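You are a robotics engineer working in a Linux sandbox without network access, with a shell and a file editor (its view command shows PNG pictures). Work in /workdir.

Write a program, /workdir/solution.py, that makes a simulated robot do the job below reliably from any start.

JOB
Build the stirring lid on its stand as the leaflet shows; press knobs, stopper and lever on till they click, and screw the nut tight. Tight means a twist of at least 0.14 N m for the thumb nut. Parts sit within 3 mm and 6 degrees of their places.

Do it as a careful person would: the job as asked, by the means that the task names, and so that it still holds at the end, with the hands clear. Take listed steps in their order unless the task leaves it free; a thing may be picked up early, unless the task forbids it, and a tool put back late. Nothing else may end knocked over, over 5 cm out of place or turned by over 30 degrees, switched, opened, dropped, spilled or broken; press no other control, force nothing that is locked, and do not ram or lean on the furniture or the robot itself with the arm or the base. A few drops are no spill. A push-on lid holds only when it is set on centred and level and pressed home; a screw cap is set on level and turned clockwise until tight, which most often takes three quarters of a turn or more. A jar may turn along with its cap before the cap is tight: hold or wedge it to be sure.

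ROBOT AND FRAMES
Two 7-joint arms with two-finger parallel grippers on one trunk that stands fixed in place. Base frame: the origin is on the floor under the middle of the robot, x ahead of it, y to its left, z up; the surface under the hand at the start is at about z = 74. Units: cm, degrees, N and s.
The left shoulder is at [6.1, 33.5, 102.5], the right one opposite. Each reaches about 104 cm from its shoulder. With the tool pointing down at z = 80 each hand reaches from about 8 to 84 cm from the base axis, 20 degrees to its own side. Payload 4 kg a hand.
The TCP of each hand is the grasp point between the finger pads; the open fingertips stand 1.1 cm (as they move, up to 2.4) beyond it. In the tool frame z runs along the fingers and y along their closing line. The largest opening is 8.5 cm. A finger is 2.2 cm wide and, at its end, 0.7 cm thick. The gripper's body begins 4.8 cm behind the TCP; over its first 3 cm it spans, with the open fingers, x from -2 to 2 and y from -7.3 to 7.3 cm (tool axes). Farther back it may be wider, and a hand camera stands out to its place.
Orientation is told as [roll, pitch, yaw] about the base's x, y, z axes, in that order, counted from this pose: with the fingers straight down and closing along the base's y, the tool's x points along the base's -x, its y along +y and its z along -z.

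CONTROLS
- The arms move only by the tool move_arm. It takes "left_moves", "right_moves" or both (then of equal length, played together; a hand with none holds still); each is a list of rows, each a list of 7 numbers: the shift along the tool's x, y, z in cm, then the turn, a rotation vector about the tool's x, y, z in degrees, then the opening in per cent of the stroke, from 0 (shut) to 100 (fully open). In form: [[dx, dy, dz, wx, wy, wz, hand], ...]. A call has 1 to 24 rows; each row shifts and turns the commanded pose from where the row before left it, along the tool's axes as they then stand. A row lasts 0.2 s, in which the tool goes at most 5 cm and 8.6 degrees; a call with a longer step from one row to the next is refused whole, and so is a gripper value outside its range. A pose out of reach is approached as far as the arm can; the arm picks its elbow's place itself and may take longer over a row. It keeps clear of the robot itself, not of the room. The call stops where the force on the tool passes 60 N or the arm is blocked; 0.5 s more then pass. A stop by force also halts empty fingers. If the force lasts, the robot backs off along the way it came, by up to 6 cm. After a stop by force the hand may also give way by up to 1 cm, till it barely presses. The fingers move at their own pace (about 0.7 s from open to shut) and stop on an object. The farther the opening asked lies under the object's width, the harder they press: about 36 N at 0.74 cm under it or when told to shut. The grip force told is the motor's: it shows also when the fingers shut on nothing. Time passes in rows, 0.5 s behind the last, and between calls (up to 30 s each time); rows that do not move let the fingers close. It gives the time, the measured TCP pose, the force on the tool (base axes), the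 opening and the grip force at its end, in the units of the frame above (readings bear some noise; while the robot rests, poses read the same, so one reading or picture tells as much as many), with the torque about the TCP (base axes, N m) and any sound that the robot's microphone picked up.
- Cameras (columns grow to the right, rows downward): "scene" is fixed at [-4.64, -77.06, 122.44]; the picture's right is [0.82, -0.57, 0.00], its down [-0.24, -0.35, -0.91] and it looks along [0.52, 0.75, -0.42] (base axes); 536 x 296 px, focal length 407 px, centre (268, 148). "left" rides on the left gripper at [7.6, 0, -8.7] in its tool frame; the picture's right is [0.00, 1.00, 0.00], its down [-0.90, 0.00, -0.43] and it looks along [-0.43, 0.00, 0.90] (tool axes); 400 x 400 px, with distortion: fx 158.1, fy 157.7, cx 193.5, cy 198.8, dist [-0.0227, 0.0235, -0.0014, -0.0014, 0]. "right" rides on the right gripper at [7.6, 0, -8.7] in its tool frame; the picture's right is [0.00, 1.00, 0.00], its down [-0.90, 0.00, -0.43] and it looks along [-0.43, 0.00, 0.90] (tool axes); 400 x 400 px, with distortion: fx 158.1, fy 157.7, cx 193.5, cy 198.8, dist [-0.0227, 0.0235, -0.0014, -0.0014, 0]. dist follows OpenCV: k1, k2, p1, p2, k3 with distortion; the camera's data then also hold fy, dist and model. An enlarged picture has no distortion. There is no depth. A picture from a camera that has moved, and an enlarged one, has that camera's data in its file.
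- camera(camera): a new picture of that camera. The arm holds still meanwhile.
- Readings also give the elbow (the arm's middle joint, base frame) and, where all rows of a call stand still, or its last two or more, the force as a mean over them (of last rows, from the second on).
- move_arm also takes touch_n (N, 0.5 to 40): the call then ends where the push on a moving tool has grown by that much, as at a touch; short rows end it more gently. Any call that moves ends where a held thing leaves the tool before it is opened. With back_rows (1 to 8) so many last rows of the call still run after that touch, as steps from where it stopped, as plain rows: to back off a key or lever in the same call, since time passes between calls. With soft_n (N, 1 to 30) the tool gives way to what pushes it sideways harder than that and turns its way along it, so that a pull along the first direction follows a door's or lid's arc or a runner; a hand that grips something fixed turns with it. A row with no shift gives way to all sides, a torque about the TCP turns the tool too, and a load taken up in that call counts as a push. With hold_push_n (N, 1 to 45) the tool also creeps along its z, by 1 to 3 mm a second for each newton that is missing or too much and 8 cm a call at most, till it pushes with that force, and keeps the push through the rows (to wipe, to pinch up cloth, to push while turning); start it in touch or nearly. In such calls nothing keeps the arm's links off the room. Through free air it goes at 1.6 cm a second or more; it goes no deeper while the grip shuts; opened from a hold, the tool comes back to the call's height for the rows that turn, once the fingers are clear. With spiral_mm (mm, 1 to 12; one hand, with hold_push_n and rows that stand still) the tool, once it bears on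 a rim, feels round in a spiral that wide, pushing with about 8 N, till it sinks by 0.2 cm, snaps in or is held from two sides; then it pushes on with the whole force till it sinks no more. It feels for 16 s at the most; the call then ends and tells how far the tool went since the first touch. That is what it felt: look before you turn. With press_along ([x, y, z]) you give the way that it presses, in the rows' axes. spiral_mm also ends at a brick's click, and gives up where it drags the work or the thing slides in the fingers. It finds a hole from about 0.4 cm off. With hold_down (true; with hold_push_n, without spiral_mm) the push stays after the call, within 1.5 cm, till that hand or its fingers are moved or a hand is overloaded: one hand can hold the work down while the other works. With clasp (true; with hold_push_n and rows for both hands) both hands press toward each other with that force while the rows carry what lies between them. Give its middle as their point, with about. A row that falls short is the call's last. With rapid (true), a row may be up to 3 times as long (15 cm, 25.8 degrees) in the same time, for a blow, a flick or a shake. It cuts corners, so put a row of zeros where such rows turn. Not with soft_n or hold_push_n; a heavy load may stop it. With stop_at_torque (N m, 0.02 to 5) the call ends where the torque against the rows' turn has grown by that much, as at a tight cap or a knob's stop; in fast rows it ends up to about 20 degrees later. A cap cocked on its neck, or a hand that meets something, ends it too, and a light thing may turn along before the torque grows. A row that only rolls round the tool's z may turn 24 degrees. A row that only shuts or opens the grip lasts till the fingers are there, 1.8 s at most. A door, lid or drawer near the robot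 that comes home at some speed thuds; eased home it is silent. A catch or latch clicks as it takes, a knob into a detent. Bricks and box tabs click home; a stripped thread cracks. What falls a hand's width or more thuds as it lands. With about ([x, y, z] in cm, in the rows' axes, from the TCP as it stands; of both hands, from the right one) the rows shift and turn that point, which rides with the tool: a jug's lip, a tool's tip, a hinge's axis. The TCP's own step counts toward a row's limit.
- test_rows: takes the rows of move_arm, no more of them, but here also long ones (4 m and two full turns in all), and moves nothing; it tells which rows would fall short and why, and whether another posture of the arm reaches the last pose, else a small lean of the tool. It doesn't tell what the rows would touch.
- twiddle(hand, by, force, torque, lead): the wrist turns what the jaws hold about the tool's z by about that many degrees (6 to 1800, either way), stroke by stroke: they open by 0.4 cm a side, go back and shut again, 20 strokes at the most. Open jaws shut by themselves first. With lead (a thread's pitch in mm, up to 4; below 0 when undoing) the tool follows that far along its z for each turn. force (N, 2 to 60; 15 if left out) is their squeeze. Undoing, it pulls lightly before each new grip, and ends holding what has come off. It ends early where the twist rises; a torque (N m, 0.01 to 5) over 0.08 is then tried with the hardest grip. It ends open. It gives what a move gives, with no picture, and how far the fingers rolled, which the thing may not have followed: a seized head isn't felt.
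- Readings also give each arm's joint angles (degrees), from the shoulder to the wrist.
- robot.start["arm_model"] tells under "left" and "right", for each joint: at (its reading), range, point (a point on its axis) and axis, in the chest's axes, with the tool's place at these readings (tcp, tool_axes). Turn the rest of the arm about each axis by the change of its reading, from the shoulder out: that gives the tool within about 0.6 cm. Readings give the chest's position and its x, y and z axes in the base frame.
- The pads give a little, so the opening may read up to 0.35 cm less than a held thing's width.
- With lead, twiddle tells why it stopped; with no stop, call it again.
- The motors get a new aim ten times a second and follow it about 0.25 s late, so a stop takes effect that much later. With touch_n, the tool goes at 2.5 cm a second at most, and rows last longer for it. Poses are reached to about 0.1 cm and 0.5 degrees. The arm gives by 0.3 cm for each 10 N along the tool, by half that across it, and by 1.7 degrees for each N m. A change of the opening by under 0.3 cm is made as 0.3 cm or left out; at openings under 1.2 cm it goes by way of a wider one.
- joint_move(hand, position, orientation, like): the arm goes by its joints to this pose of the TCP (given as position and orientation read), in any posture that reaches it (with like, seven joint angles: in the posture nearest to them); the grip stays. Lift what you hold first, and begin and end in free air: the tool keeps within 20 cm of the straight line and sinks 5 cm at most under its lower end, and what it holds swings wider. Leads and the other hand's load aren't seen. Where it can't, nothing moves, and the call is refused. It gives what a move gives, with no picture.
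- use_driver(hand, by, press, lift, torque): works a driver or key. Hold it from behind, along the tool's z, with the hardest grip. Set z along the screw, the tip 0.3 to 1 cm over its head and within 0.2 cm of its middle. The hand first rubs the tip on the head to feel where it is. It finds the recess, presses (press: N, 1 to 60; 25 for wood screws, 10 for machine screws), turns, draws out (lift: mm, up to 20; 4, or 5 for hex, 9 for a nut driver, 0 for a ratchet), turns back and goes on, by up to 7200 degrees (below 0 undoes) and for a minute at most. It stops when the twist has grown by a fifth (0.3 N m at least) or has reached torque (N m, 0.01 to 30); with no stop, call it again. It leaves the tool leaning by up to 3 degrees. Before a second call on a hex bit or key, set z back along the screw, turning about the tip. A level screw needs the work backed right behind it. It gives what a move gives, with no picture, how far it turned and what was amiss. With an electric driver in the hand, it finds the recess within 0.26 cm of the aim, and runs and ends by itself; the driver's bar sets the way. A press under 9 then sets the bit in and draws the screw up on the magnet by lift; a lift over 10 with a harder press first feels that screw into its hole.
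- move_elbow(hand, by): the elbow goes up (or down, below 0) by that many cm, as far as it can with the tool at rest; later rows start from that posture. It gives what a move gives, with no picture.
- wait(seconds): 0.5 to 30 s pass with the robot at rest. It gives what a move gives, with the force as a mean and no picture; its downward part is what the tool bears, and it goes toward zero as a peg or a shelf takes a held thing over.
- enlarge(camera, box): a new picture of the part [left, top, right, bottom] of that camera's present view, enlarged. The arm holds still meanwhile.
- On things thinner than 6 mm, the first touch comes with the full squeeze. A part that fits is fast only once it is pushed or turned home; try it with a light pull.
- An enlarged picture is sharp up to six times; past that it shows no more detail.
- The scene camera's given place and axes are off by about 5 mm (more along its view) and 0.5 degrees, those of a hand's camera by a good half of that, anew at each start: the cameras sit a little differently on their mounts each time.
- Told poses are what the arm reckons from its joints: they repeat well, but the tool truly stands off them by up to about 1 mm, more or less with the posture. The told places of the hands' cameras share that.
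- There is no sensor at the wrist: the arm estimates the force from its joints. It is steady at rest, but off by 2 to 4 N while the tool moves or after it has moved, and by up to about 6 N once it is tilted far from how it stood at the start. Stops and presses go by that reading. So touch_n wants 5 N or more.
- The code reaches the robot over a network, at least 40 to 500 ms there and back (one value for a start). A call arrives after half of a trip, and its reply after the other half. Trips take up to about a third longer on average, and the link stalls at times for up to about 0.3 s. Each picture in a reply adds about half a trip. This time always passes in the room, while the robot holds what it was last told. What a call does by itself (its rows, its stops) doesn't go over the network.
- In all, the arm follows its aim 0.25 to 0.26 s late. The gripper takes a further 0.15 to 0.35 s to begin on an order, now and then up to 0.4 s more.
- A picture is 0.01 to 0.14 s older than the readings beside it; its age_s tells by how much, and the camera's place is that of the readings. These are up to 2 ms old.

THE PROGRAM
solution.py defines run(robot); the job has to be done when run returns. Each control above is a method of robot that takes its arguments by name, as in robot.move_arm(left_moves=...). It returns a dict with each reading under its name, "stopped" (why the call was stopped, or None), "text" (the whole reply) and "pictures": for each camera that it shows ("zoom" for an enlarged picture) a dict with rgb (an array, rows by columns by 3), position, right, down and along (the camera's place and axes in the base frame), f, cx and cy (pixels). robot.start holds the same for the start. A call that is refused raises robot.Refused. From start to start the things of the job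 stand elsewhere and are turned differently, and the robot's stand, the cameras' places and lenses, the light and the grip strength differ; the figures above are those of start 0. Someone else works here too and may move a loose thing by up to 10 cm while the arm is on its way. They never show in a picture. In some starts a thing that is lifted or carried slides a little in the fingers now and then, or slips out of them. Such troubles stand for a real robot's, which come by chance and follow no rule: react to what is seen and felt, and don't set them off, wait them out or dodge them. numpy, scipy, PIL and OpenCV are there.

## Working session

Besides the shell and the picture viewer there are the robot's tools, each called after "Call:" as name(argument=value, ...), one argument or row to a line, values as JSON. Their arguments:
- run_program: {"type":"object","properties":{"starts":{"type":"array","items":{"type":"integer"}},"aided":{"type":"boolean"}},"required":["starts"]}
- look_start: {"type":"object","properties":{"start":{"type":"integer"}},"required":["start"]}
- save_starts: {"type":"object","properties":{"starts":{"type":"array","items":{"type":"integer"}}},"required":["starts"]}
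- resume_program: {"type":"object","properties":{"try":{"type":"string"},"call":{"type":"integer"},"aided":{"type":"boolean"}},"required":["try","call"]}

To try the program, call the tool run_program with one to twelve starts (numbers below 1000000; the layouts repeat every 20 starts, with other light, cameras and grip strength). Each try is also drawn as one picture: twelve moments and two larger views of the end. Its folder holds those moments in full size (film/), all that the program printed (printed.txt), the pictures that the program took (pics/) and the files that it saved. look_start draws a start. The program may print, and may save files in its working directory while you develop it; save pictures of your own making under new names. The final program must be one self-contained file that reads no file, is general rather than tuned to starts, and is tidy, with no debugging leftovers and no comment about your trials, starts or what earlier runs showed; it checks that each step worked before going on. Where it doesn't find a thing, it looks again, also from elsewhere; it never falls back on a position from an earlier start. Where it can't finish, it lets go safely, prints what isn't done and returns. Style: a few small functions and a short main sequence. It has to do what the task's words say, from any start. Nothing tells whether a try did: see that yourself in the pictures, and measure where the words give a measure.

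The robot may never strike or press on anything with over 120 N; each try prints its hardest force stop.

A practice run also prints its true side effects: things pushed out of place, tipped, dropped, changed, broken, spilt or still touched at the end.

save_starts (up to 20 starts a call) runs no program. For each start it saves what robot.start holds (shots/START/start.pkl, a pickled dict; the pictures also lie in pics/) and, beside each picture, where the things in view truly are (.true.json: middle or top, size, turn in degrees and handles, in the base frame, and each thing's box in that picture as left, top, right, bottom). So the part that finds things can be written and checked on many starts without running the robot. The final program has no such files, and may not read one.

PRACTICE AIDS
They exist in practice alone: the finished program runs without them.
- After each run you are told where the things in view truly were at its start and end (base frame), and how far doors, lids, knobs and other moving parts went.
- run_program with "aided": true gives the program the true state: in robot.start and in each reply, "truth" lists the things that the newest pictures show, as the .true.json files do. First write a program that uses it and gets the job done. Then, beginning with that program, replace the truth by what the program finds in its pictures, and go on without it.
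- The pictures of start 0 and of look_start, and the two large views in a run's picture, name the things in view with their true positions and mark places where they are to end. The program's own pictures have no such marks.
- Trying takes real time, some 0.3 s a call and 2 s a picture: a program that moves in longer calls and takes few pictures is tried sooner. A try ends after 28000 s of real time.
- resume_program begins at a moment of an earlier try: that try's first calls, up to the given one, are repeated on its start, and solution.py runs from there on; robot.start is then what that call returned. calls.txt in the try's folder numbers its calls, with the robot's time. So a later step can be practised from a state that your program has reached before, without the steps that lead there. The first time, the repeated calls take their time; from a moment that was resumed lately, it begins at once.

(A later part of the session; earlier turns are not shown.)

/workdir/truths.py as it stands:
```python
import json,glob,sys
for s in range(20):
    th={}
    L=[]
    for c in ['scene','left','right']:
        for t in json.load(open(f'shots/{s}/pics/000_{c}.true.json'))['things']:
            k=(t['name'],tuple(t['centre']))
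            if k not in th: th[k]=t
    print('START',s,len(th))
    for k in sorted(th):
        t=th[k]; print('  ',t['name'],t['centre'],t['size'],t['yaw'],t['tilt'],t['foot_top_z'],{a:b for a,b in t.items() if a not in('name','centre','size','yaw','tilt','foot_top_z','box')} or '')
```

```bash
cd /workdir; ls -la runs/003_start0 runs/003_start0/*/; cat runs/003_start0/calls.txt; python3 truths.py | sed -n 150,400p
```

```text
runs/003_start0:
total 1020
drwxr-xr-x 4 agent agent    4096 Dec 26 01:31 .
drwxr-xr-x 4 agent agent    4096 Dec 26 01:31 ..
-rw-r--r-- 1 agent agent     112 Jan  1  1970 calls.txt
drwxr-xr-x 2 agent agent    4096 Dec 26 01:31 film
-rw-r--r-- 1 agent agent 1015094 Jan  1  1970 film.png
drwxr-xr-x 2 agent agent    4096 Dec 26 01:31 pics
-rw-r--r-- 1 agent agent    2490 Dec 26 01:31 printed.txt
-rw-r--r-- 1 agent agent    1578 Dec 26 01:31 solution.py

runs/003_start0/film/:
total 3596
drwxr-xr-x 2 agent agent   4096 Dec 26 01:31 .
drwxr-xr-x 4 agent agent   4096 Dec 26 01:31 ..
-rw-r--r-- 1 agent agent 302252 Jan  1  1970 00_0s.png
-rw-r--r-- 1 agent agent 302252 Jan  1  1970 01_0s.png
-rw-r--r-- 1 agent agent 302252 Jan  1  1970 02_0s.png
-rw-r--r-- 1 agent agent 305449 Jan  1  1970 03_3s.png
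-rw-r--r-- 1 agent agent 305449 Jan  1  1970 04_3s.png
-rw-r--r-- 1 agent agent 305449 Jan  1  1970 05_3s.png
-rw-r--r-- 1 agent agent 305449 Jan  1  1970 06_3s.png
-rw-r--r-- 1 agent agent 305449 Jan  1  1970 07_3s.png
-rw-r--r-- 1 agent agent 305449 Jan  1  1970 08_3s.png
-rw-r--r-- 1 agent agent 305154 Jan  1  1970 09_3s.png
-rw-r--r-- 1 agent agent 305154 Jan  1  1970 10_3s.png
-rw-r--r-- 1 agent agent 305154 Jan  1  1970 11_3s.png

runs/003_start0/pics/:
total 2036
drwxr-xr-x 2 agent agent   4096 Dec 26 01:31 .
drwxr-xr-x 4 agent agent   4096 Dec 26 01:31 ..
-rw-r--r-- 1 agent agent    272 Jan  1  1970 000_left.json
-rw-r--r-- 1 agent agent 244217 Jan  1  1970 000_left.png
-rw-r--r-- 1 agent agent    273 Jan  1  1970 000_right.json
-rw-r--r-- 1 agent agent 257386 Jan  1  1970 000_right.png
-rw-r--r-- 1 agent agent    196 Jan  1  1970 000_scene.json
-rw-r--r-- 1 agent agent 257577 Jan  1  1970 000_scene.png
-rw-r--r-- 1 agent agent    271 Jan  1  1970 003_left.json
-rw-r--r-- 1 agent agent 251285 Jan  1  1970 003_left.png
-rw-r--r-- 1 agent agent    196 Jan  1  1970 004_scene.json
-rw-r--r-- 1 agent agent 259719 Jan  1  1970 004_scene.png
-rw-r--r-- 1 agent agent    195 Jan  1  1970 005_zoom.json
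-rw-r--r-- 1 agent agent 260488 Jan  1  1970 005_zoom.png
-rw-r--r-- 1 agent agent    193 Jan  1  1970 006_zoom.json
-rw-r--r-- 1 agent agent 252332 Jan  1  1970 006_zoom.png
-rw-r--r-- 1 agent agent    193 Jan  1  1970 007_zoom.json
-rw-r--r-- 1 agent agent 249170 Jan  1  1970 007_zoom.png
1 1.2 s move_arm
2 2.5 s move_arm
3 2.6 s camera
4 2.8 s camera
5 2.9 s enlarge
6 3.0 s enlarge
7 3.1 s enlarge
   thrust washer [47.4, -12.7, 76.1] [2.1, 2.1, 0.4] -90.0 0 [75.9, 76.3] 
   thumb lever [52.4, -26.0, 76.7] [6.6, 1.8, 3.0] -90.0 0 [75.2, 78.2] 
   thumb nut [38.6, -29.6, 76.0] [2.4, 2.4, 1.7] 85.0 0 [75.2, 76.9] 
   vent stopper [38.0, -9.6, 75.8] [1.3, 1.3, 2.2] 30.0 90 [75.1, 76.6] 
START 9 16
   clamp knob [30.8, -13.1, 74.7] [1.5, 1.5, 2.0] 116.0 90 [73.9, 75.6] 
   clamp knob [35.3, 2.8, 74.7] [1.5, 1.5, 2.0] 100.0 87 [73.7, 75.8] 
   clamp knob [40.0, -10.8, 75.9] [1.5, 1.5, 2.0] -85.0 90 [75.2, 76.7] 
   clamp knob [46.5, -12.5, 75.9] [1.5, 1.5, 2.0] -77.0 90 [75.2, 76.7] 
   drive bar [52.4, -5.0, 75.7] [6.0, 1.8, 1.0] -90.0 0 [75.2, 76.2] 
   link frame [52.1, 46.9, 76.3] [10.0, 4.2, 0.7] -91.0 0 [76.0, 76.7] 
   long spring [52.6, -10.2, 76.1] [1.4, 1.4, 1.8] 55.0 0 [75.2, 77.0] 
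   pouring lid [36.2, 37.2, 76.6] [17.1, 11.8, 2.8] -106.0 0 [75.2, 78.0] 
   shaft seal [51.1, -23.6, 74.4] [1.9, 1.9, 0.8] -67.0 180 [74.0, 74.8] 
   short spring [39.9, -14.7, 75.8] [1.0, 1.0, 1.2] -62.0 0 [75.2, 76.3] 
   spout shutter [47.4, -7.9, 76.4] [3.0, 2.8, 2.5] -90.0 0 [75.2, 77.7] 
   stirring paddle [51.9, 36.1, 81.9] [7.2, 1.2, 13.5] -91.0 0 [75.2, 88.7] 
   thrust washer [47.4, -2.7, 76.1] [2.1, 2.1, 0.4] -90.0 0 [75.9, 76.3] 
   thumb lever [52.4, -16.0, 76.7] [6.6, 1.8, 3.0] -90.0 0 [75.2, 78.2] 
   thumb nut [31.7, -7.0, 75.4] [2.4, 2.4, 1.7] 152.0 40 [73.8, 77.0] 
   vent stopper [47.4, -18.3, 76.3] [1.3, 1.3, 2.2] -90.0 0 [75.2, 77.3] 
START 10 16
   clamp knob [29.1, -12.8, 74.7] [1.5, 1.5, 2.0] 106.0 90 [73.9, 75.6] 
   clamp knob [31.0, -15.2, 74.7] [1.5, 1.5, 2.0] 164.0 87 [73.7, 75.8] 
   clamp knob [36.4, -18.1, 76.2] [1.5, 1.5, 2.0] -90.0 0 [75.2, 77.1] 
   clamp knob [42.0, -19.5, 75.9] [1.5, 1.5, 2.0] 23.0 90 [75.2, 76.7] 
   drive bar [52.4, -10.0, 75.7] [6.0, 1.8, 1.0] -90.0 0 [75.2, 76.2] 
   link frame [49.8, 37.3, 76.3] [10.0, 4.2, 0.7] -85.0 0 [76.0, 76.7] 
   long spring [42.3, -15.3, 76.1] [1.4, 1.4, 1.8] -14.0 0 [75.2, 77.0] 
   pouring lid [36.0, 34.6, 76.6] [17.1, 11.8, 2.8] 69.0 0 [75.2, 78.0] 
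   shaft seal [37.4, -6.0, 75.6] [1.9, 1.9, 0.8] -145.0 0 [75.2, 76.0] 
   short spring [45.7, -20.5, 75.8] [1.0, 1.0, 1.2] -60.0 0 [75.2, 76.3] 
   spout shutter [47.4, -12.9, 76.4] [3.0, 2.8, 2.5] -90.0 0 [75.2, 77.7] 
   stirring paddle [50.7, 26.5, 81.9] [7.2, 1.2, 13.5] -85.0 0 [75.2, 88.7] 
   thrust washer [47.4, -7.7, 76.1] [2.1, 2.1, 0.4] -90.0 0 [75.9, 76.3] 
   thumb lever [52.4, -21.0, 76.7] [6.6, 1.8, 3.0] -90.0 0 [75.2, 78.2] 
   thumb nut [43.3, -24.8, 76.0] [2.4, 2.4, 1.7] 32.0 0 [75.2, 76.9] 
   vent stopper [33.2, -21.5, 75.8] [1.3, 1.3, 2.2] -136.0 90 [75.2, 76.5] 
START 11 16
   clamp knob [40.0, -27.2, 75.0] [1.5, 1.5, 2.0] -112.0 0 [74.0, 75.9] 
   clamp knob [40.4, -19.5, 75.9] [1.5, 1.5, 2.0] -47.0 90 [74.9, 77.0] 
   clamp knob [41.4, -12.9, 76.2] [1.5, 1.5, 2.0] -90.0 0 [75.2, 77.1] 
   clamp knob [52.0, -18.3, 75.9] [1.5, 1.5, 2.0] -1.0 90 [74.9, 77.0] 
   drive bar [57.7, -12.5, 75.7] [6.0, 1.8, 1.0] 67.0 0 [75.2, 76.2] 
   lid stand [52.9, 7.8, 78.4] [17.0, 14.0, 8.9] -90.0 0 [74.0, 82.9] 
   link frame [53.3, 40.1, 76.3] [10.0, 4.2, 0.7] -86.0 0 [76.0, 76.7] 
   long spring [46.9, -19.4, 76.1] [1.4, 1.4, 1.8] 166.0 0 [75.2, 77.0] 
   pouring lid [41.7, 33.8, 76.6] [17.1, 11.8, 2.8] -86.0 0 [75.2, 78.0] 
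   shaft seal [39.8, -3.8, 75.0] [1.9, 1.9, 0.8] -90.0 50 [74.0, 76.0] 
   spout shutter [52.4, -12.9, 76.4] [3.0, 2.8, 2.5] -90.0 0 [75.2, 77.7] 
   stirring paddle [54.1, 29.3, 81.9] [7.2, 1.2, 13.5] -86.0 0 [75.2, 88.7] 
   thrust washer [52.4, -7.7, 76.1] [2.1, 2.1, 0.4] -90.0 0 [75.9, 76.3] 
   thumb lever [57.4, -21.0, 76.7] [6.6, 1.8, 3.0] -90.0 0 [75.2, 78.2] 
   thumb nut [33.5, -9.2, 74.8] [2.4, 2.4, 1.7] -177.0 180 [74.0, 75.7] 
   vent stopper [44.7, -24.3, 75.8] [1.3, 1.3, 2.2] -49.0 90 [75.1, 76.6] 
START 12 16
   clamp knob [31.4, -12.9, 76.2] [1.5, 1.5, 2.0] -90.0 0 [75.2, 77.1] 
   clamp knob [31.4, -7.7, 76.2] [1.5, 1.5, 2.0] -90.0 0 [75.2, 77.1] 
   clamp knob [33.9, -15.8, 75.9] [1.5, 1.5, 2.0] -55.0 90 [75.2, 76.7] 
   clamp knob [43.6, -25.0, 75.9] [1.5, 1.5, 2.0] 122.0 90 [75.2, 76.7] 
   drive bar [47.4, -10.0, 75.7] [6.0, 1.8, 1.0] -90.0 0 [75.2, 76.2] 
   link frame [45.5, 39.2, 76.3] [10.0, 4.2, 0.7] -88.0 0 [76.0, 76.7] 
   long spring [36.9, -12.9, 76.1] [1.4, 1.4, 1.8] -90.0 0 [75.2, 77.0] 
   pouring lid [31.5, 32.9, 76.6] [17.1, 11.8, 2.8] -62.0 0 [75.2, 78.0] 
   shaft seal [32.0, -3.8, 74.9] [1.9, 1.9, 0.8] -166.0 52 [73.7, 76.2] 
   short spring [42.6, -18.5, 75.8] [1.0, 1.0, 1.2] -134.0 0 [75.2, 76.3] 
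   spout shutter [42.4, -12.9, 76.4] [3.0, 2.8, 2.5] -90.0 0 [75.2, 77.7] 
   stirring paddle [46.0, 28.4, 81.9] [7.2, 1.2, 13.5] -88.0 0 [75.2, 88.7] 
   thrust washer [42.4, -7.7, 76.1] [2.1, 2.1, 0.4] -90.0 0 [75.9, 76.3] 
   thumb lever [47.4, -21.0, 76.7] [6.6, 1.8, 3.0] -90.0 0 [75.2, 78.2] 
   thumb nut [30.5, -25.5, 76.0] [2.4, 2.4, 1.7] 31.0 0 [75.2, 76.9] 
   vent stopper [29.0, -17.9, 75.8] [1.3, 1.3, 2.2] -78.0 90 [75.2, 76.5] 
START 13 16
   clamp knob [36.7, 1.2, 75.0] [1.5, 1.5, 2.0] 137.0 0 [74.0, 75.9] 
   clamp knob [43.4, -10.0, 75.9] [1.5, 1.5, 2.0] -60.0 90 [75.2, 76.7] 
   clamp knob [47.3, -0.1, 75.9] [1.5, 1.5, 2.0] -29.0 90 [75.2, 76.7] 
   clamp knob [50.1, -13.4, 75.9] [1.5, 1.5, 2.0] 20.0 90 [75.2, 76.7] 
   drive bar [57.4, -5.0, 75.7] [6.0, 1.8, 1.0] -90.0 0 [75.2, 76.2] 
   link frame [53.9, 45.3, 76.3] [10.0, 4.2, 0.7] -96.0 0 [76.0, 76.7] 
   long spring [54.2, -12.3, 76.1] [1.4, 1.4, 1.8] 89.0 0 [75.2, 77.0] 
   pouring lid [39.6, 36.1, 76.6] [17.1, 11.8, 2.8] -176.0 0 [75.2, 78.0] 
   shaft seal [37.1, -7.1, 75.0] [1.9, 1.9, 0.8] -91.0 47 [74.0, 75.9] 
   short spring [42.9, -14.2, 75.8] [1.0, 1.0, 1.2] -121.0 0 [75.2, 76.3] 
   spout shutter [52.4, -7.9, 76.4] [3.0, 2.8, 2.5] -90.0 0 [75.2, 77.7] 
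   stirring paddle [52.8, 34.6, 81.9] [7.2, 1.2, 13.5] -96.0 0 [75.2, 88.7] 
   thrust washer [52.4, -2.7, 76.1] [2.1, 2.1, 0.4] -90.0 0 [75.9, 76.3] 
   thumb lever [57.4, -16.0, 76.7] [6.6, 1.8, 3.0] -90.0 0 [75.2, 78.2] 
   thumb nut [36.8, -20.9, 75.4] [2.4, 2.4, 1.7] -107.0 46 [73.6, 77.2] 
   vent stopper [50.3, -22.6, 74.6] [1.3, 1.3, 2.2] -114.0 90 [73.9, 75.4] 
START 14 16
   clamp knob [27.0, -19.7, 75.0] [1.5, 1.5, 2.0] -67.0 180 [74.0, 75.9] 
   clamp knob [33.4, -17.7, 75.9] [1.5, 1.5, 2.0] 156.0 90 [75.2, 76.7] 
   clamp knob [39.4, -30.7, 74.7] [1.5, 1.5, 2.0] -21.0 87 [73.7, 75.8] 
   clamp knob [41.3, -18.2, 75.9] [1.5, 1.5, 2.0] 125.0 90 [75.2, 76.7] 
   drive bar [47.4, -10.0, 75.7] [6.0, 1.8, 1.0] -90.0 0 [75.2, 76.2] 
   link frame [44.8, 41.5, 76.3] [10.0, 4.2, 0.7] -86.0 0 [76.0, 76.7] 
   long spring [36.9, -12.9, 76.1] [1.4, 1.4, 1.8] -90.0 0 [75.2, 77.0] 
   pouring lid [29.7, 33.0, 76.6] [17.1, 11.8, 2.8] -177.0 0 [75.2, 78.0] 
   shaft seal [29.8, -27.0, 74.9] [1.9, 1.9, 0.8] 176.0 90 [73.6, 76.1] 
   short spring [32.7, -20.5, 75.8] [1.0, 1.0, 1.2] -163.0 0 [75.2, 76.3] 
   spout shutter [42.4, -12.9, 76.4] [3.0, 2.8, 2.5] -90.0 0 [75.2, 77.7] 
   stirring paddle [45.4, 30.7, 81.9] [7.2, 1.2, 13.5] -86.0 0 [75.2, 88.7] 
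   thrust washer [42.4, -7.7, 76.1] [2.1, 2.1, 0.4] -90.0 0 [75.9, 76.3] 
   thumb lever [47.2, -18.9, 76.1] [6.6, 1.8, 3.0] 174.0 90 [75.1, 77.2] 
   thumb nut [35.4, -24.2, 76.0] [2.4, 2.4, 1.7] 126.0 0 [75.2, 76.9] 
   vent stopper [26.9, -14.4, 74.6] [1.3, 1.3, 2.2] -87.0 90 [74.0, 75.3] 
START 15 16
   clamp knob [35.0, -15.0, 75.9] [1.5, 1.5, 2.0] -23.0 90 [75.2, 76.7] 
   clamp knob [39.4, -5.2, 74.7] [1.5, 1.5, 2.0] -60.0 90 [73.7, 75.8] 
   clamp knob [40.1, -20.0, 75.9] [1.5, 1.5, 2.0] -79.0 90 [75.2, 76.7] 
   clamp knob [41.6, -14.8, 75.9] [1.5, 1.5, 2.0] -88.0 90 [75.2, 76.7] 
   drive bar [52.4, -15.0, 75.7] [6.0, 1.8, 1.0] -90.0 0 [75.2, 76.2] 
   link frame [49.8, 39.5, 76.3] [10.0, 4.2, 0.7] -81.0 0 [76.0, 76.7] 
   long spring [40.1, -26.0, 76.1] [1.4, 1.4, 1.8] -150.0 0 [75.2, 77.0] 
   pouring lid [37.2, 30.2, 76.6] [17.1, 11.8, 2.8] 70.0 0 [75.2, 78.0] 
   shaft seal [32.4, -9.6, 74.9] [1.9, 1.9, 0.8] -104.0 90 [73.6, 76.1] 
   short spring [44.4, -21.2, 75.8] [1.0, 1.0, 1.2] -96.0 0 [75.2, 76.3] 
   spout shutter [47.4, -17.9, 76.4] [3.0, 2.8, 2.5] -90.0 0 [75.2, 77.7] 
   stirring paddle [51.5, 28.9, 81.9] [7.2, 1.2, 13.5] -81.0 0 [75.2, 88.7] 
   thrust washer [47.4, -12.7, 76.1] [2.1, 2.1, 0.4] -90.0 0 [75.9, 76.3] 
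   thumb lever [52.4, -26.0, 76.7] [6.6, 1.8, 3.0] -90.0 0 [75.2, 78.2] 
   thumb nut [44.7, -27.1, 76.0] [2.4, 2.4, 1.7] 71.0 0 [75.2, 76.9] 
   vent stopper [47.3, -30.9, 75.8] [1.3, 1.3, 2.2] 179.0 90 [75.2, 76.5] 
START 16 16
   clamp knob [24.2, -12.4, 74.7] [1.5, 1.5, 2.0] -152.0 87 [73.7, 75.8] 
   clamp knob [34.0, -18.2, 75.9] [1.5, 1.5, 2.0] 69.0 90 [75.2, 76.7] 
   clamp knob [35.4, -28.4, 74.7] [1.5, 1.5, 2.0] -115.0 90 [73.7, 75.8] 
   clamp knob [39.9, -18.6, 75.9] [1.5, 1.5, 2.0] 11.0 90 [75.2, 76.7] 
   drive bar [47.4, -10.0, 75.7] [6.0, 1.8, 1.0] -90.0 0 [75.2, 76.2] 
   link frame [47.1, 37.8, 76.3] [10.0, 4.2, 0.7] -95.0 0 [76.0, 76.7] 
   long spring [39.0, -13.5, 76.1] [1.4, 1.4, 1.8] -91.0 0 [75.2, 77.0] 
   pouring lid [32.7, 35.9, 76.6] [17.1, 11.8, 2.8] -64.0 0 [75.2, 78.0] 
   shaft seal [37.3, -5.0, 75.6] [1.9, 1.9, 0.8] -5.0 0 [75.2, 76.0] 
   short spring [32.4, -21.2, 75.8] [1.0, 1.0, 1.2] -142.0 0 [75.2, 76.3] 
   spout shutter [42.4, -12.9, 76.4] [3.0, 2.8, 2.5] -90.0 0 [75.2, 77.7] 
   stirring paddle [46.2, 27.0, 81.9] [7.2, 1.2, 13.5] -95.0 0 [75.2, 88.7] 
   thrust washer [42.4, -7.7, 76.1] [2.1, 2.1, 0.4] -90.0 0 [75.9, 76.3] 
   thumb lever [48.2, -18.0, 76.1] [6.6, 1.8, 3.0] -33.0 90 [75.1, 77.2] 
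   thumb nut [28.0, -21.4, 76.0] [2.4, 2.4, 1.7] -76.0 0 [75.2, 76.9] 
   vent stopper [38.4, -28.3, 74.6] [1.3, 1.3, 2.2] -19.0 90 [73.7, 75.5] 
START 17 16
   clamp knob [26.3, -8.9, 75.0] [1.5, 1.5, 2.0] -149.0 0 [74.0, 75.9] 
   clamp knob [31.2, -30.4, 74.7] [1.5, 1.5, 2.0] 178.0 87 [73.7, 75.8] 
   clamp knob [34.0, -14.2, 75.9] [1.5, 1.5, 2.0] 177.0 90 [75.2, 76.7] 
   clamp knob [44.2, -16.8, 75.9] [1.5, 1.5, 2.0] -77.0 90 [75.2, 76.7] 
   drive bar [47.4, -10.0, 75.7] [6.0, 1.8, 1.0] -90.0 0 [75.2, 76.2] 
   link frame [46.5, 36.5, 76.3] [10.0, 4.2, 0.7] -90.0 0 [76.0, 76.7] 
   long spring [40.4, -17.9, 76.1] [1.4, 1.4, 1.8] -175.0 0 [75.2, 77.0] 
   pouring lid [35.9, 29.7, 76.6] [17.1, 11.8, 2.8] 81.0 0 [75.2, 78.0] 
   shaft seal [36.9, -7.7, 75.6] [1.9, 1.9, 0.8] -90.0 0 [75.2, 76.0] 
   short spring [41.6, -22.0, 75.8] [1.0, 1.0, 1.2] -163.0 0 [75.2, 76.3] 
   spout shutter [42.4, -12.9, 76.4] [3.0, 2.8, 2.5] -90.0 0 [75.2, 77.7] 
   stirring paddle [46.4, 25.7, 81.9] [7.2, 1.2, 13.5] -90.0 0 [75.2, 88.7] 
   thrust washer [42.4, -7.7, 76.1] [2.1, 2.1, 0.4] -90.0 0 [75.9, 76.3] 
   thumb lever [47.4, -21.0, 76.7] [6.6, 1.8, 3.0] -90.0 0 [75.2, 78.2] 
   thumb nut [23.9, -11.1, 74.8] [2.4, 2.4, 1.7] -130.0 180 [74.0, 75.7] 
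   vent stopper [32.7, -7.8, 75.8] [1.3, 1.3, 2.2] -80.0 90 [75.2, 76.5] 
START 18 16
   clamp knob [36.5, -20.3, 75.0] [1.5, 1.5, 2.0] -143.0 0 [74.0, 75.9] 
   clamp knob [41.4, -12.9, 76.2] [1.5, 1.5, 2.0] -90.0 0 [75.2, 77.1] 
   clamp knob [41.8, -2.2, 75.0] [1.5, 1.5, 2.0] 90.0 0 [74.0, 75.9] 
   clamp knob [49.1, -21.4, 75.9] [1.5, 1.5, 2.0] 172.0 90 [75.2, 76.7] 
   drive bar [57.4, -10.0, 75.7] [6.0, 1.8, 1.0] -90.0 0 [75.2, 76.2] 
   link frame [53.0, 40.9, 76.3] [10.0, 4.2, 0.7] -82.0 0 [76.0, 76.7] 
   long spring [42.9, -8.4, 76.1] [1.4, 1.4, 1.8] 89.0 0 [75.2, 77.0] 
   pouring lid [41.9, 33.8, 76.6] [17.1, 11.8, 2.8] -82.0 0 [75.2, 78.0] 
   shaft seal [53.0, -25.9, 75.6] [1.9, 1.9, 0.8] 7.0 0 [75.2, 76.0] 
   short spring [53.9, -18.9, 75.8] [1.0, 1.0, 1.2] 155.0 0 [75.2, 76.3] 
   spout shutter [53.4, -13.5, 76.4] [3.0, 2.8, 2.5] 174.0 0 [75.2, 77.7] 
   stirring paddle [54.6, 30.3, 81.9] [7.2, 1.2, 13.5] -82.0 0 [75.2, 88.7] 
   thrust washer [52.4, -7.7, 76.1] [2.1, 2.1, 0.4] -90.0 0 [75.9, 76.3] 
   thumb lever [57.4, -21.0, 76.7] [6.6, 1.8, 3.0] -90.0 0 [75.2, 78.2] 
   thumb nut [33.5, -25.5, 74.8] [2.4, 2.4, 1.7] 75.0 180 [74.0, 75.7] 
   vent stopper [60.9, -10.3, 74.6] [1.3, 1.3, 2.2] -17.0 90 [73.7, 75.5] 
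START 19 16
   clamp knob [36.0, -14.6, 75.9] [1.5, 1.5, 2.0] 39.0 90 [75.2, 76.7] 
   clamp knob [36.4, -35.2, 75.9] [1.5, 1.5, 2.0] -19.0 90 [75.2, 76.7] 
   clamp knob [47.8, -21.0, 75.9] [1.5, 1.5, 2.0] 89.0 90 [75.2, 76.7] 
   clamp knob [49.1, -25.9, 75.9] [1.5, 1.5, 2.0] -138.0 90 [75.2, 76.7] 
   drive bar [52.4, -20.0, 75.7] [6.0, 1.8, 1.0] -90.0 0 [75.2, 76.2] 
   link frame [51.9, 26.7, 76.3] [10.0, 4.2, 0.7] -88.0 0 [76.0, 76.7] 
   long spring [39.6, -23.8, 76.1] [1.4, 1.4, 1.8] -7.0 0 [75.2, 77.0] 
   pouring lid [37.4, 25.0, 76.6] [17.1, 11.8, 2.8] -35.0 0 [75.2, 78.0] 
   shaft seal [33.2, -25.5, 75.6] [1.9, 1.9, 0.8] 19.0 0 [75.2, 76.0] 
   short spring [45.3, -25.8, 75.8] [1.0, 1.0, 1.2] 57.0 0 [75.2, 76.3] 
   spout shutter [42.5, -19.7, 76.4] [3.0, 2.8, 2.5] -117.0 0 [75.2, 77.7] 
   stirring paddle [52.3, 15.9, 81.9] [7.2, 1.2, 13.5] -88.0 0 [75.2, 88.7] 
   thrust washer [47.4, -17.7, 76.1] [2.1, 2.1, 0.4] -90.0 0 [75.9, 76.3] 
   thumb lever [52.4, -31.0, 76.7] [6.6, 1.8, 3.0] -90.0 0 [75.2, 78.2] 
   thumb nut [33.1, -31.4, 76.0] [2.4, 2.4, 1.7] -180.0 0 [75.2, 76.9] 
   vent stopper [34.0, -19.5, 75.8] [1.3, 1.3, 2.2] 126.0 90 [75.2, 76.5] 
```

View /workdir/runs/003_start0/film.png

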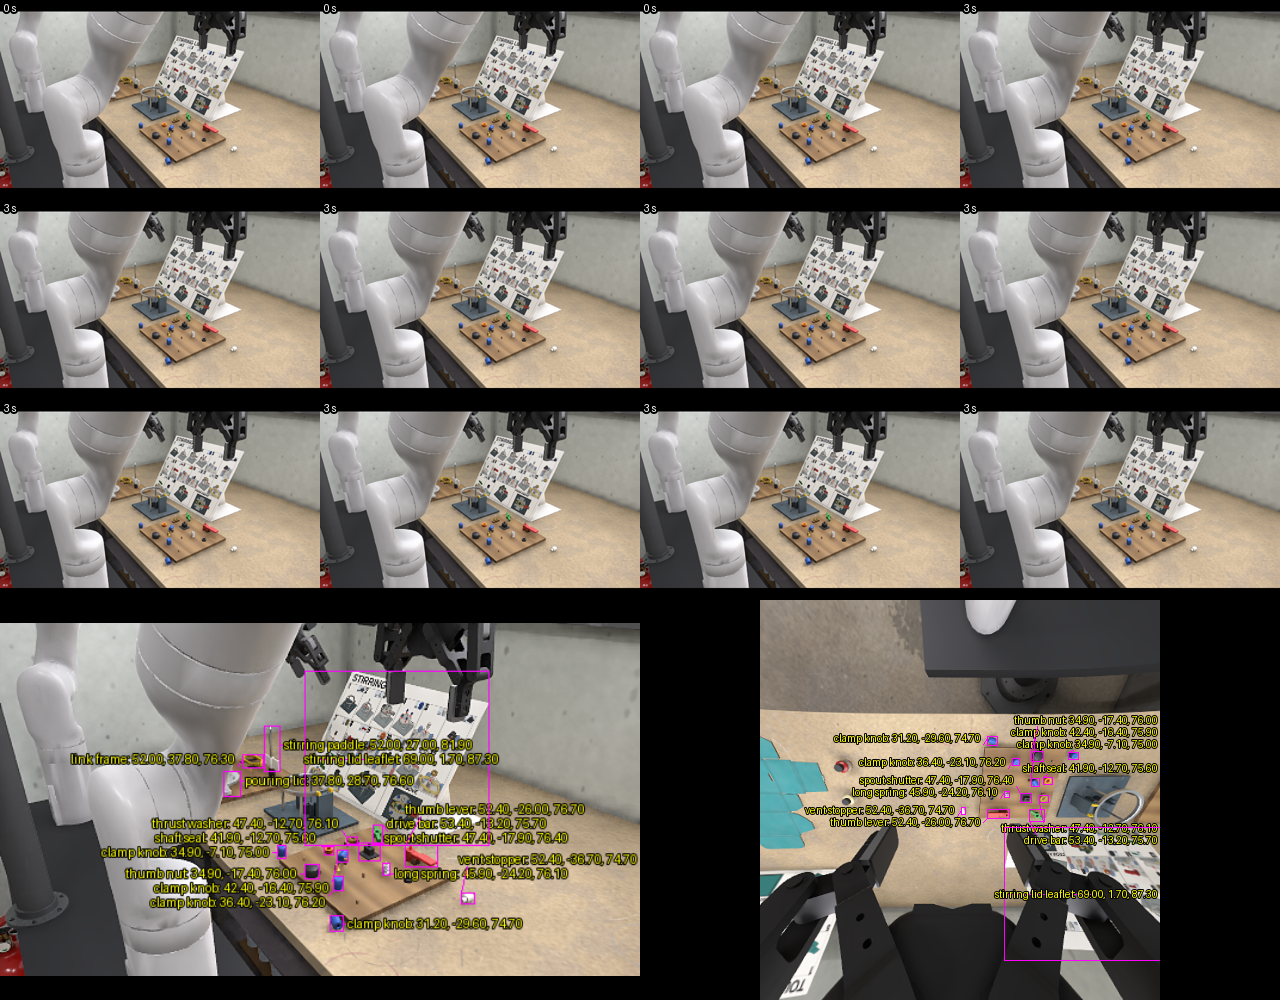

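View /workdir/runs/003_start0/pics/003_left.png

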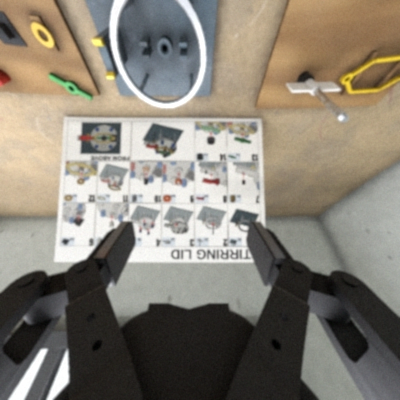

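View /workdir/runs/003_start0/pics/005_zoom.png

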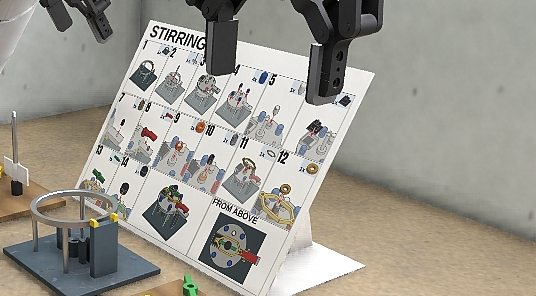

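View /workdir/runs/003_start0/pics/007_zoom.png

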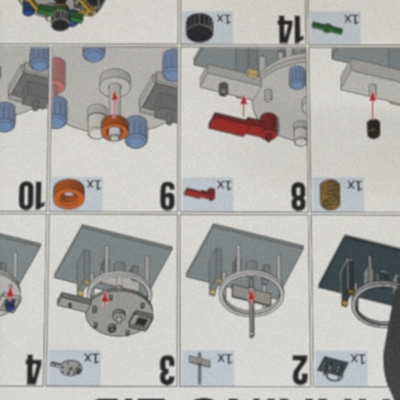

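```bash
cd /workdir; cat > lib0.py <<'E'
import numpy as np, os, cv2, pickle
from scipy.spatial.transform import Rotation as Rot
R0=np.diag([-1.,1,-1])
def rmat(rpy): return Rot.from_euler('xyz',rpy,degrees=True).as_matrix()@R0
def go(robot,st,hand,p,rpy,op=100):
    p=np.array(p,float)
    p0=np.array(st[hand+'_position']);Ra=rmat(st[hand+'_orientation']);Rb=rmat(rpy) if np.size(rpy)==3 else rpy
    w=Rot.from_matrix(Ra.T@Rb).as_rotvec(degrees=True)
    n=int(max(1,np.ceil(np.linalg.norm(p-p0)/4),np.ceil(np.linalg.norm(w)/8)))
    rows=[];R=Ra
    for i in range(n):
        rows.append(list(R.T@(p-p0)/n)+list(w/n)+[op]);R=R@Rot.from_rotvec(w/n,degrees=True).as_matrix()
    for i in range(0,n,24):
        r=robot.move_arm(**{hand+'_moves':rows[i:i+24]})
    print(hand,r[hand+'_position'],r[hand+'_orientation'],r['stopped'],r[hand+'_joint angles'])
    return r
CAM=np.array([7.6,0,-8.7])
def campose(st,hand):
    R=rmat(st[hand+'_orientation']);p=np.array(st[hand+'_position'])
    ax=np.array([[0,1,0],[-.9026,0,-.4304],[-.4304,0,.9026]])@R.T
    return p+R@CAM,ax
def zoom_at(robot,st,hand,P,half=33):
    c,ax=campose(st,hand);q=ax@(np.array(P)-c)
    u=193.5+158*q[0]/q[2];v=198.8+158*q[1]/q[2]
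    u=int(np.clip(round(u),half,400-half));v=int(np.clip(round(v),half,400-half))
    return robot.enlarge(camera=hand,box=[u-half,v-half,u+half,v+half])['pictures']['zoom']
E
cat > solution.py <<'E'
import sys; sys.path.insert(0,'/workdir')
from lib0 import *
def run(robot):
    st=robot.start
    st=go(robot,st,'right',np.array([35,-40,110.]),[0,0,0])
    pics=[]
    for y in (12,0,-12):
      for (x,z) in ((60,106),(56,97)):
        st=go(robot,st,'left',np.array([x,y+1.7,z]),[0,-45,0])
        for u in (120,193,266):
          for v in (110,180):
            pics.append(robot.enlarge(camera='left',box=[u-42,v-42,u+42,v+42])['pictures']['zoom'])
    pickle.dump(pics,open('leaf.pkl','wb'))
E
```

```text
(no output)
```

Call:
run_program(
  starts=[0],
)

```text
start 0: the program ran to its end; ended at 14 s after 43 calls; force stops 0; side effects: none; picture: runs/004_start0/film.png
truly, at the start (base frame, cm): stirring paddle middle [52.0, 27.0, 81.9], turned -90.0 degrees; pouring lid middle [37.8, 28.7, 76.6], turned -100.0 degrees; spout shutter middle [47.4, -17.9, 76.4], turned -90.0 degrees; short spring middle [39.4, -18.8, 75.8], turned -166.0 degrees; link frame middle [52.0, 37.8, 76.3], turned -90.0 degrees; shaft seal middle [41.9, -12.7, 75.6], turned -90.0 degrees; long spring middle [45.9, -24.2, 76.1], turned -135.0 degrees; thrust washer middle [47.4, -12.7, 76.1], turned -90.0 degrees; drive bar middle [53.4, -13.2, 75.7], turned -123.0 degrees; clamp knob middle [34.9, -7.1, 75.0], turned 96.0 degrees; clamp knob middle [42.4, -16.4, 75.9], turned 35.0 degrees; clamp knob middle [36.4, -23.1, 76.2], turned -90.0 degrees; clamp knob middle [31.2, -29.6, 74.7], turned 162.0 degrees; vent stopper middle [52.4, -36.7, 74.7], turned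 -90.0 degrees; thumb lever middle [52.4, -26.0, 76.7], turned -90.0 degrees; thumb nut middle [34.9, -17.4, 76.0], turned -65.0 degrees
truly, at the end (base frame, cm): stirring paddle middle [52.0, 27.0, 81.9], turned -90.0 degrees; pouring lid middle [37.8, 28.7, 76.6], turned -100.0 degrees; spout shutter middle [47.4, -17.9, 76.4], turned -90.0 degrees; short spring middle [39.4, -18.8, 75.8], turned -166.0 degrees; link frame middle [52.0, 37.8, 76.3], turned -90.0 degrees; shaft seal middle [41.9, -12.7, 75.6], turned -90.0 degrees; long spring middle [45.9, -24.2, 76.1], turned -135.0 degrees; thrust washer middle [47.4, -12.7, 76.1], turned -90.0 degrees; drive bar middle [53.4, -13.2, 75.7], turned -123.0 degrees; clamp knob middle [34.9, -7.1, 75.0], turned 96.0 degrees; clamp knob middle [42.4, -16.4, 75.9], turned 35.0 degrees; clamp knob middle [36.4, -23.1, 76.2], turned -90.0 degrees; clamp knob middle [31.2, -29.6, 74.7], turned 162.0 degrees; vent stopper middle [52.4, -36.7, 74.7], turned -90.0 degrees; thumb lever middle [52.4, -26.0, 76.7], turned -90.0 degrees; thumb nut middle [34.9, -17.4, 76.0], turned -65.0 degrees
right [34.93, -40.02, 109.97] [0.1, -0.3, 0.0] None [97.1, -39.1, 61.3, 100.2, 34.1, 98.9, 144.0]
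left [59.97, 13.65, 106.04] [-0.2, -45.0, 0.2] None [27.9, 14.0, -3.6, 105.3, 50.0, 29.6, 111.1]
left [55.95, 13.71, 96.97] [-0.1, -45.1, 0.1] None [42.9, 18.3, 10.8, 120.5, 84.0, 20.0, 69.6]
left [60.03, 1.66, 105.91] [0.0, -45.0, 0.1] None [38.8, 23.4, -7.7, 91.9, 53.2, 42.8, 101.5]
left [55.93, 1.76, 97.05] [0.5, -45.1, -0.8] None [46.9, 26.5, -1.4, 105.9, 69.9, 34.8, 76.8]
left [60.09, -10.25, 106.04] [0.1, -44.6, 0.0] None [47.5, 35.2, -10.2, 71.7, 52.0, 55.9, 101.6]
left [56.03, -10.33, 97.04] [-0.5, -45.3, 0.3] None [53.7, 37.2, -5.3, 86.3, 61.4, 46.7, 82.1]
```

```bash
cd /workdir; mkdir -p v; cat > stitch.py <<'E'
import pickle,numpy as np,cv2
from scipy.optimize import minimize
P=pickle.load(open('runs/004_start0/leaf.pkl','rb'))
def warp(p,c,t,res):
    a=np.array([np.sin(t),0,np.cos(t)])
    U,V=np.meshgrid(np.arange(22,-22,-1/res),np.arange(17,-17,-1/res))
    X=c+U[...,None]*np.array([0,1,0])+V[...,None]*a-p['position']
    z=X@p['along'];u=p['cx']+p['f']*(X@p['right'])/z;v=p['cy']+p['f']*(X@p['down'])/z
    im=cv2.remap(p['rgb'],u.astype('f4'),v.astype('f4'),cv2.INTER_CUBIC)
    w=np.clip(np.minimum(np.minimum(u,399-u),np.minimum(v,399-v)),0,None)
    return im,w,z
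def cost(x):
    ims=[warp(p,np.array([x[0],1.7,87.3]),x[1],4) for p in P]
    W=np.array([i[1]>0 for i in ims]);I=np.array([cv2.GaussianBlur(i[0].mean(2),(0,0),.7) for i in ims])
    m=(I*W).sum(0)/np.maximum(W.sum(0),1)
    return (np.abs(I-m)*W).sum()/W.sum()
best=min(((cost([x,t]),x,t) for x in np.arange(65,72,1) for t in np.radians(np.arange(20,50,5))))
r=minimize(cost,best[1:],method='Nelder-Mead',options=dict(maxfev=60));print(best,r.x,r.fun)
out=None
for p in P:
    im,w,z=warp(p,np.array([r.x[0],1.7,87.3]),r.x[1],50)
    s=np.minimum(w,40)/z**2
    if out is None: out=im;S=s
    else: out[s>S]=im[s>S];S=np.maximum(S,s)
cv2.imwrite('v/leaf.png',out[...,::-1])
cv2.imwrite('v/leaf_s.png',cv2.resize(out[...,::-1],None,fx=.55,fy=.55,interpolation=cv2.INTER_AREA))
E
python3 stitch.py
```

```text
(np.float64(10.16588640888236), np.int64(67), np.float64(0.5235987755982988)) [66.49893567  0.52579903] 8.536542893921178
```

View /workdir/v/leaf_s.png

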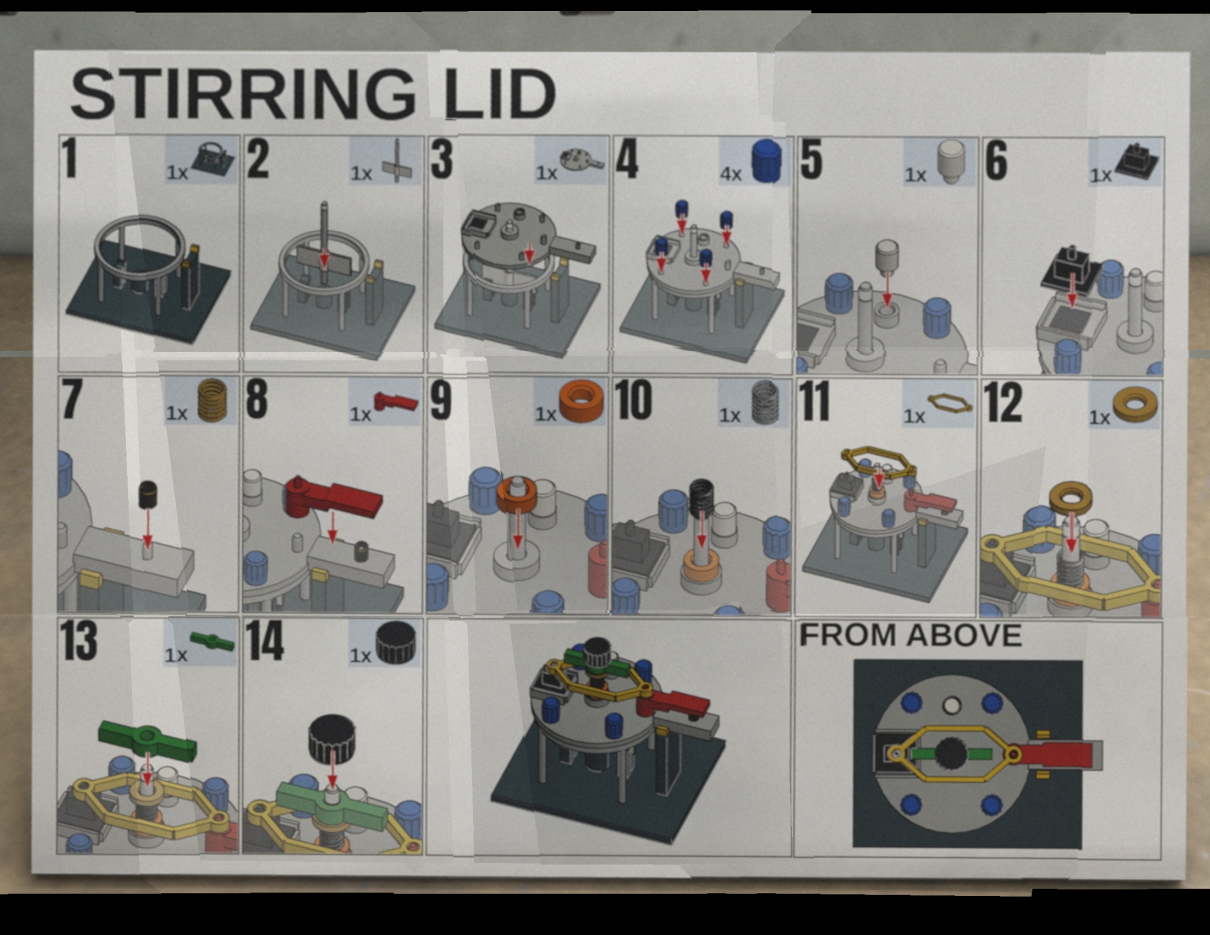

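```bash
cd /workdir; python3 -c "
import cv2
im=cv2.imread('v/leaf.png');print(im.shape)
cv2.imwrite('v/a.png',im[240:1130,100:1130]);cv2.imwrite('v/b.png',im[240:1130,1100:2130]);cv2.imwrite('v/c.png',im[1120:1570,100:2130])"
```

```text
(1700, 2200, 3)
```

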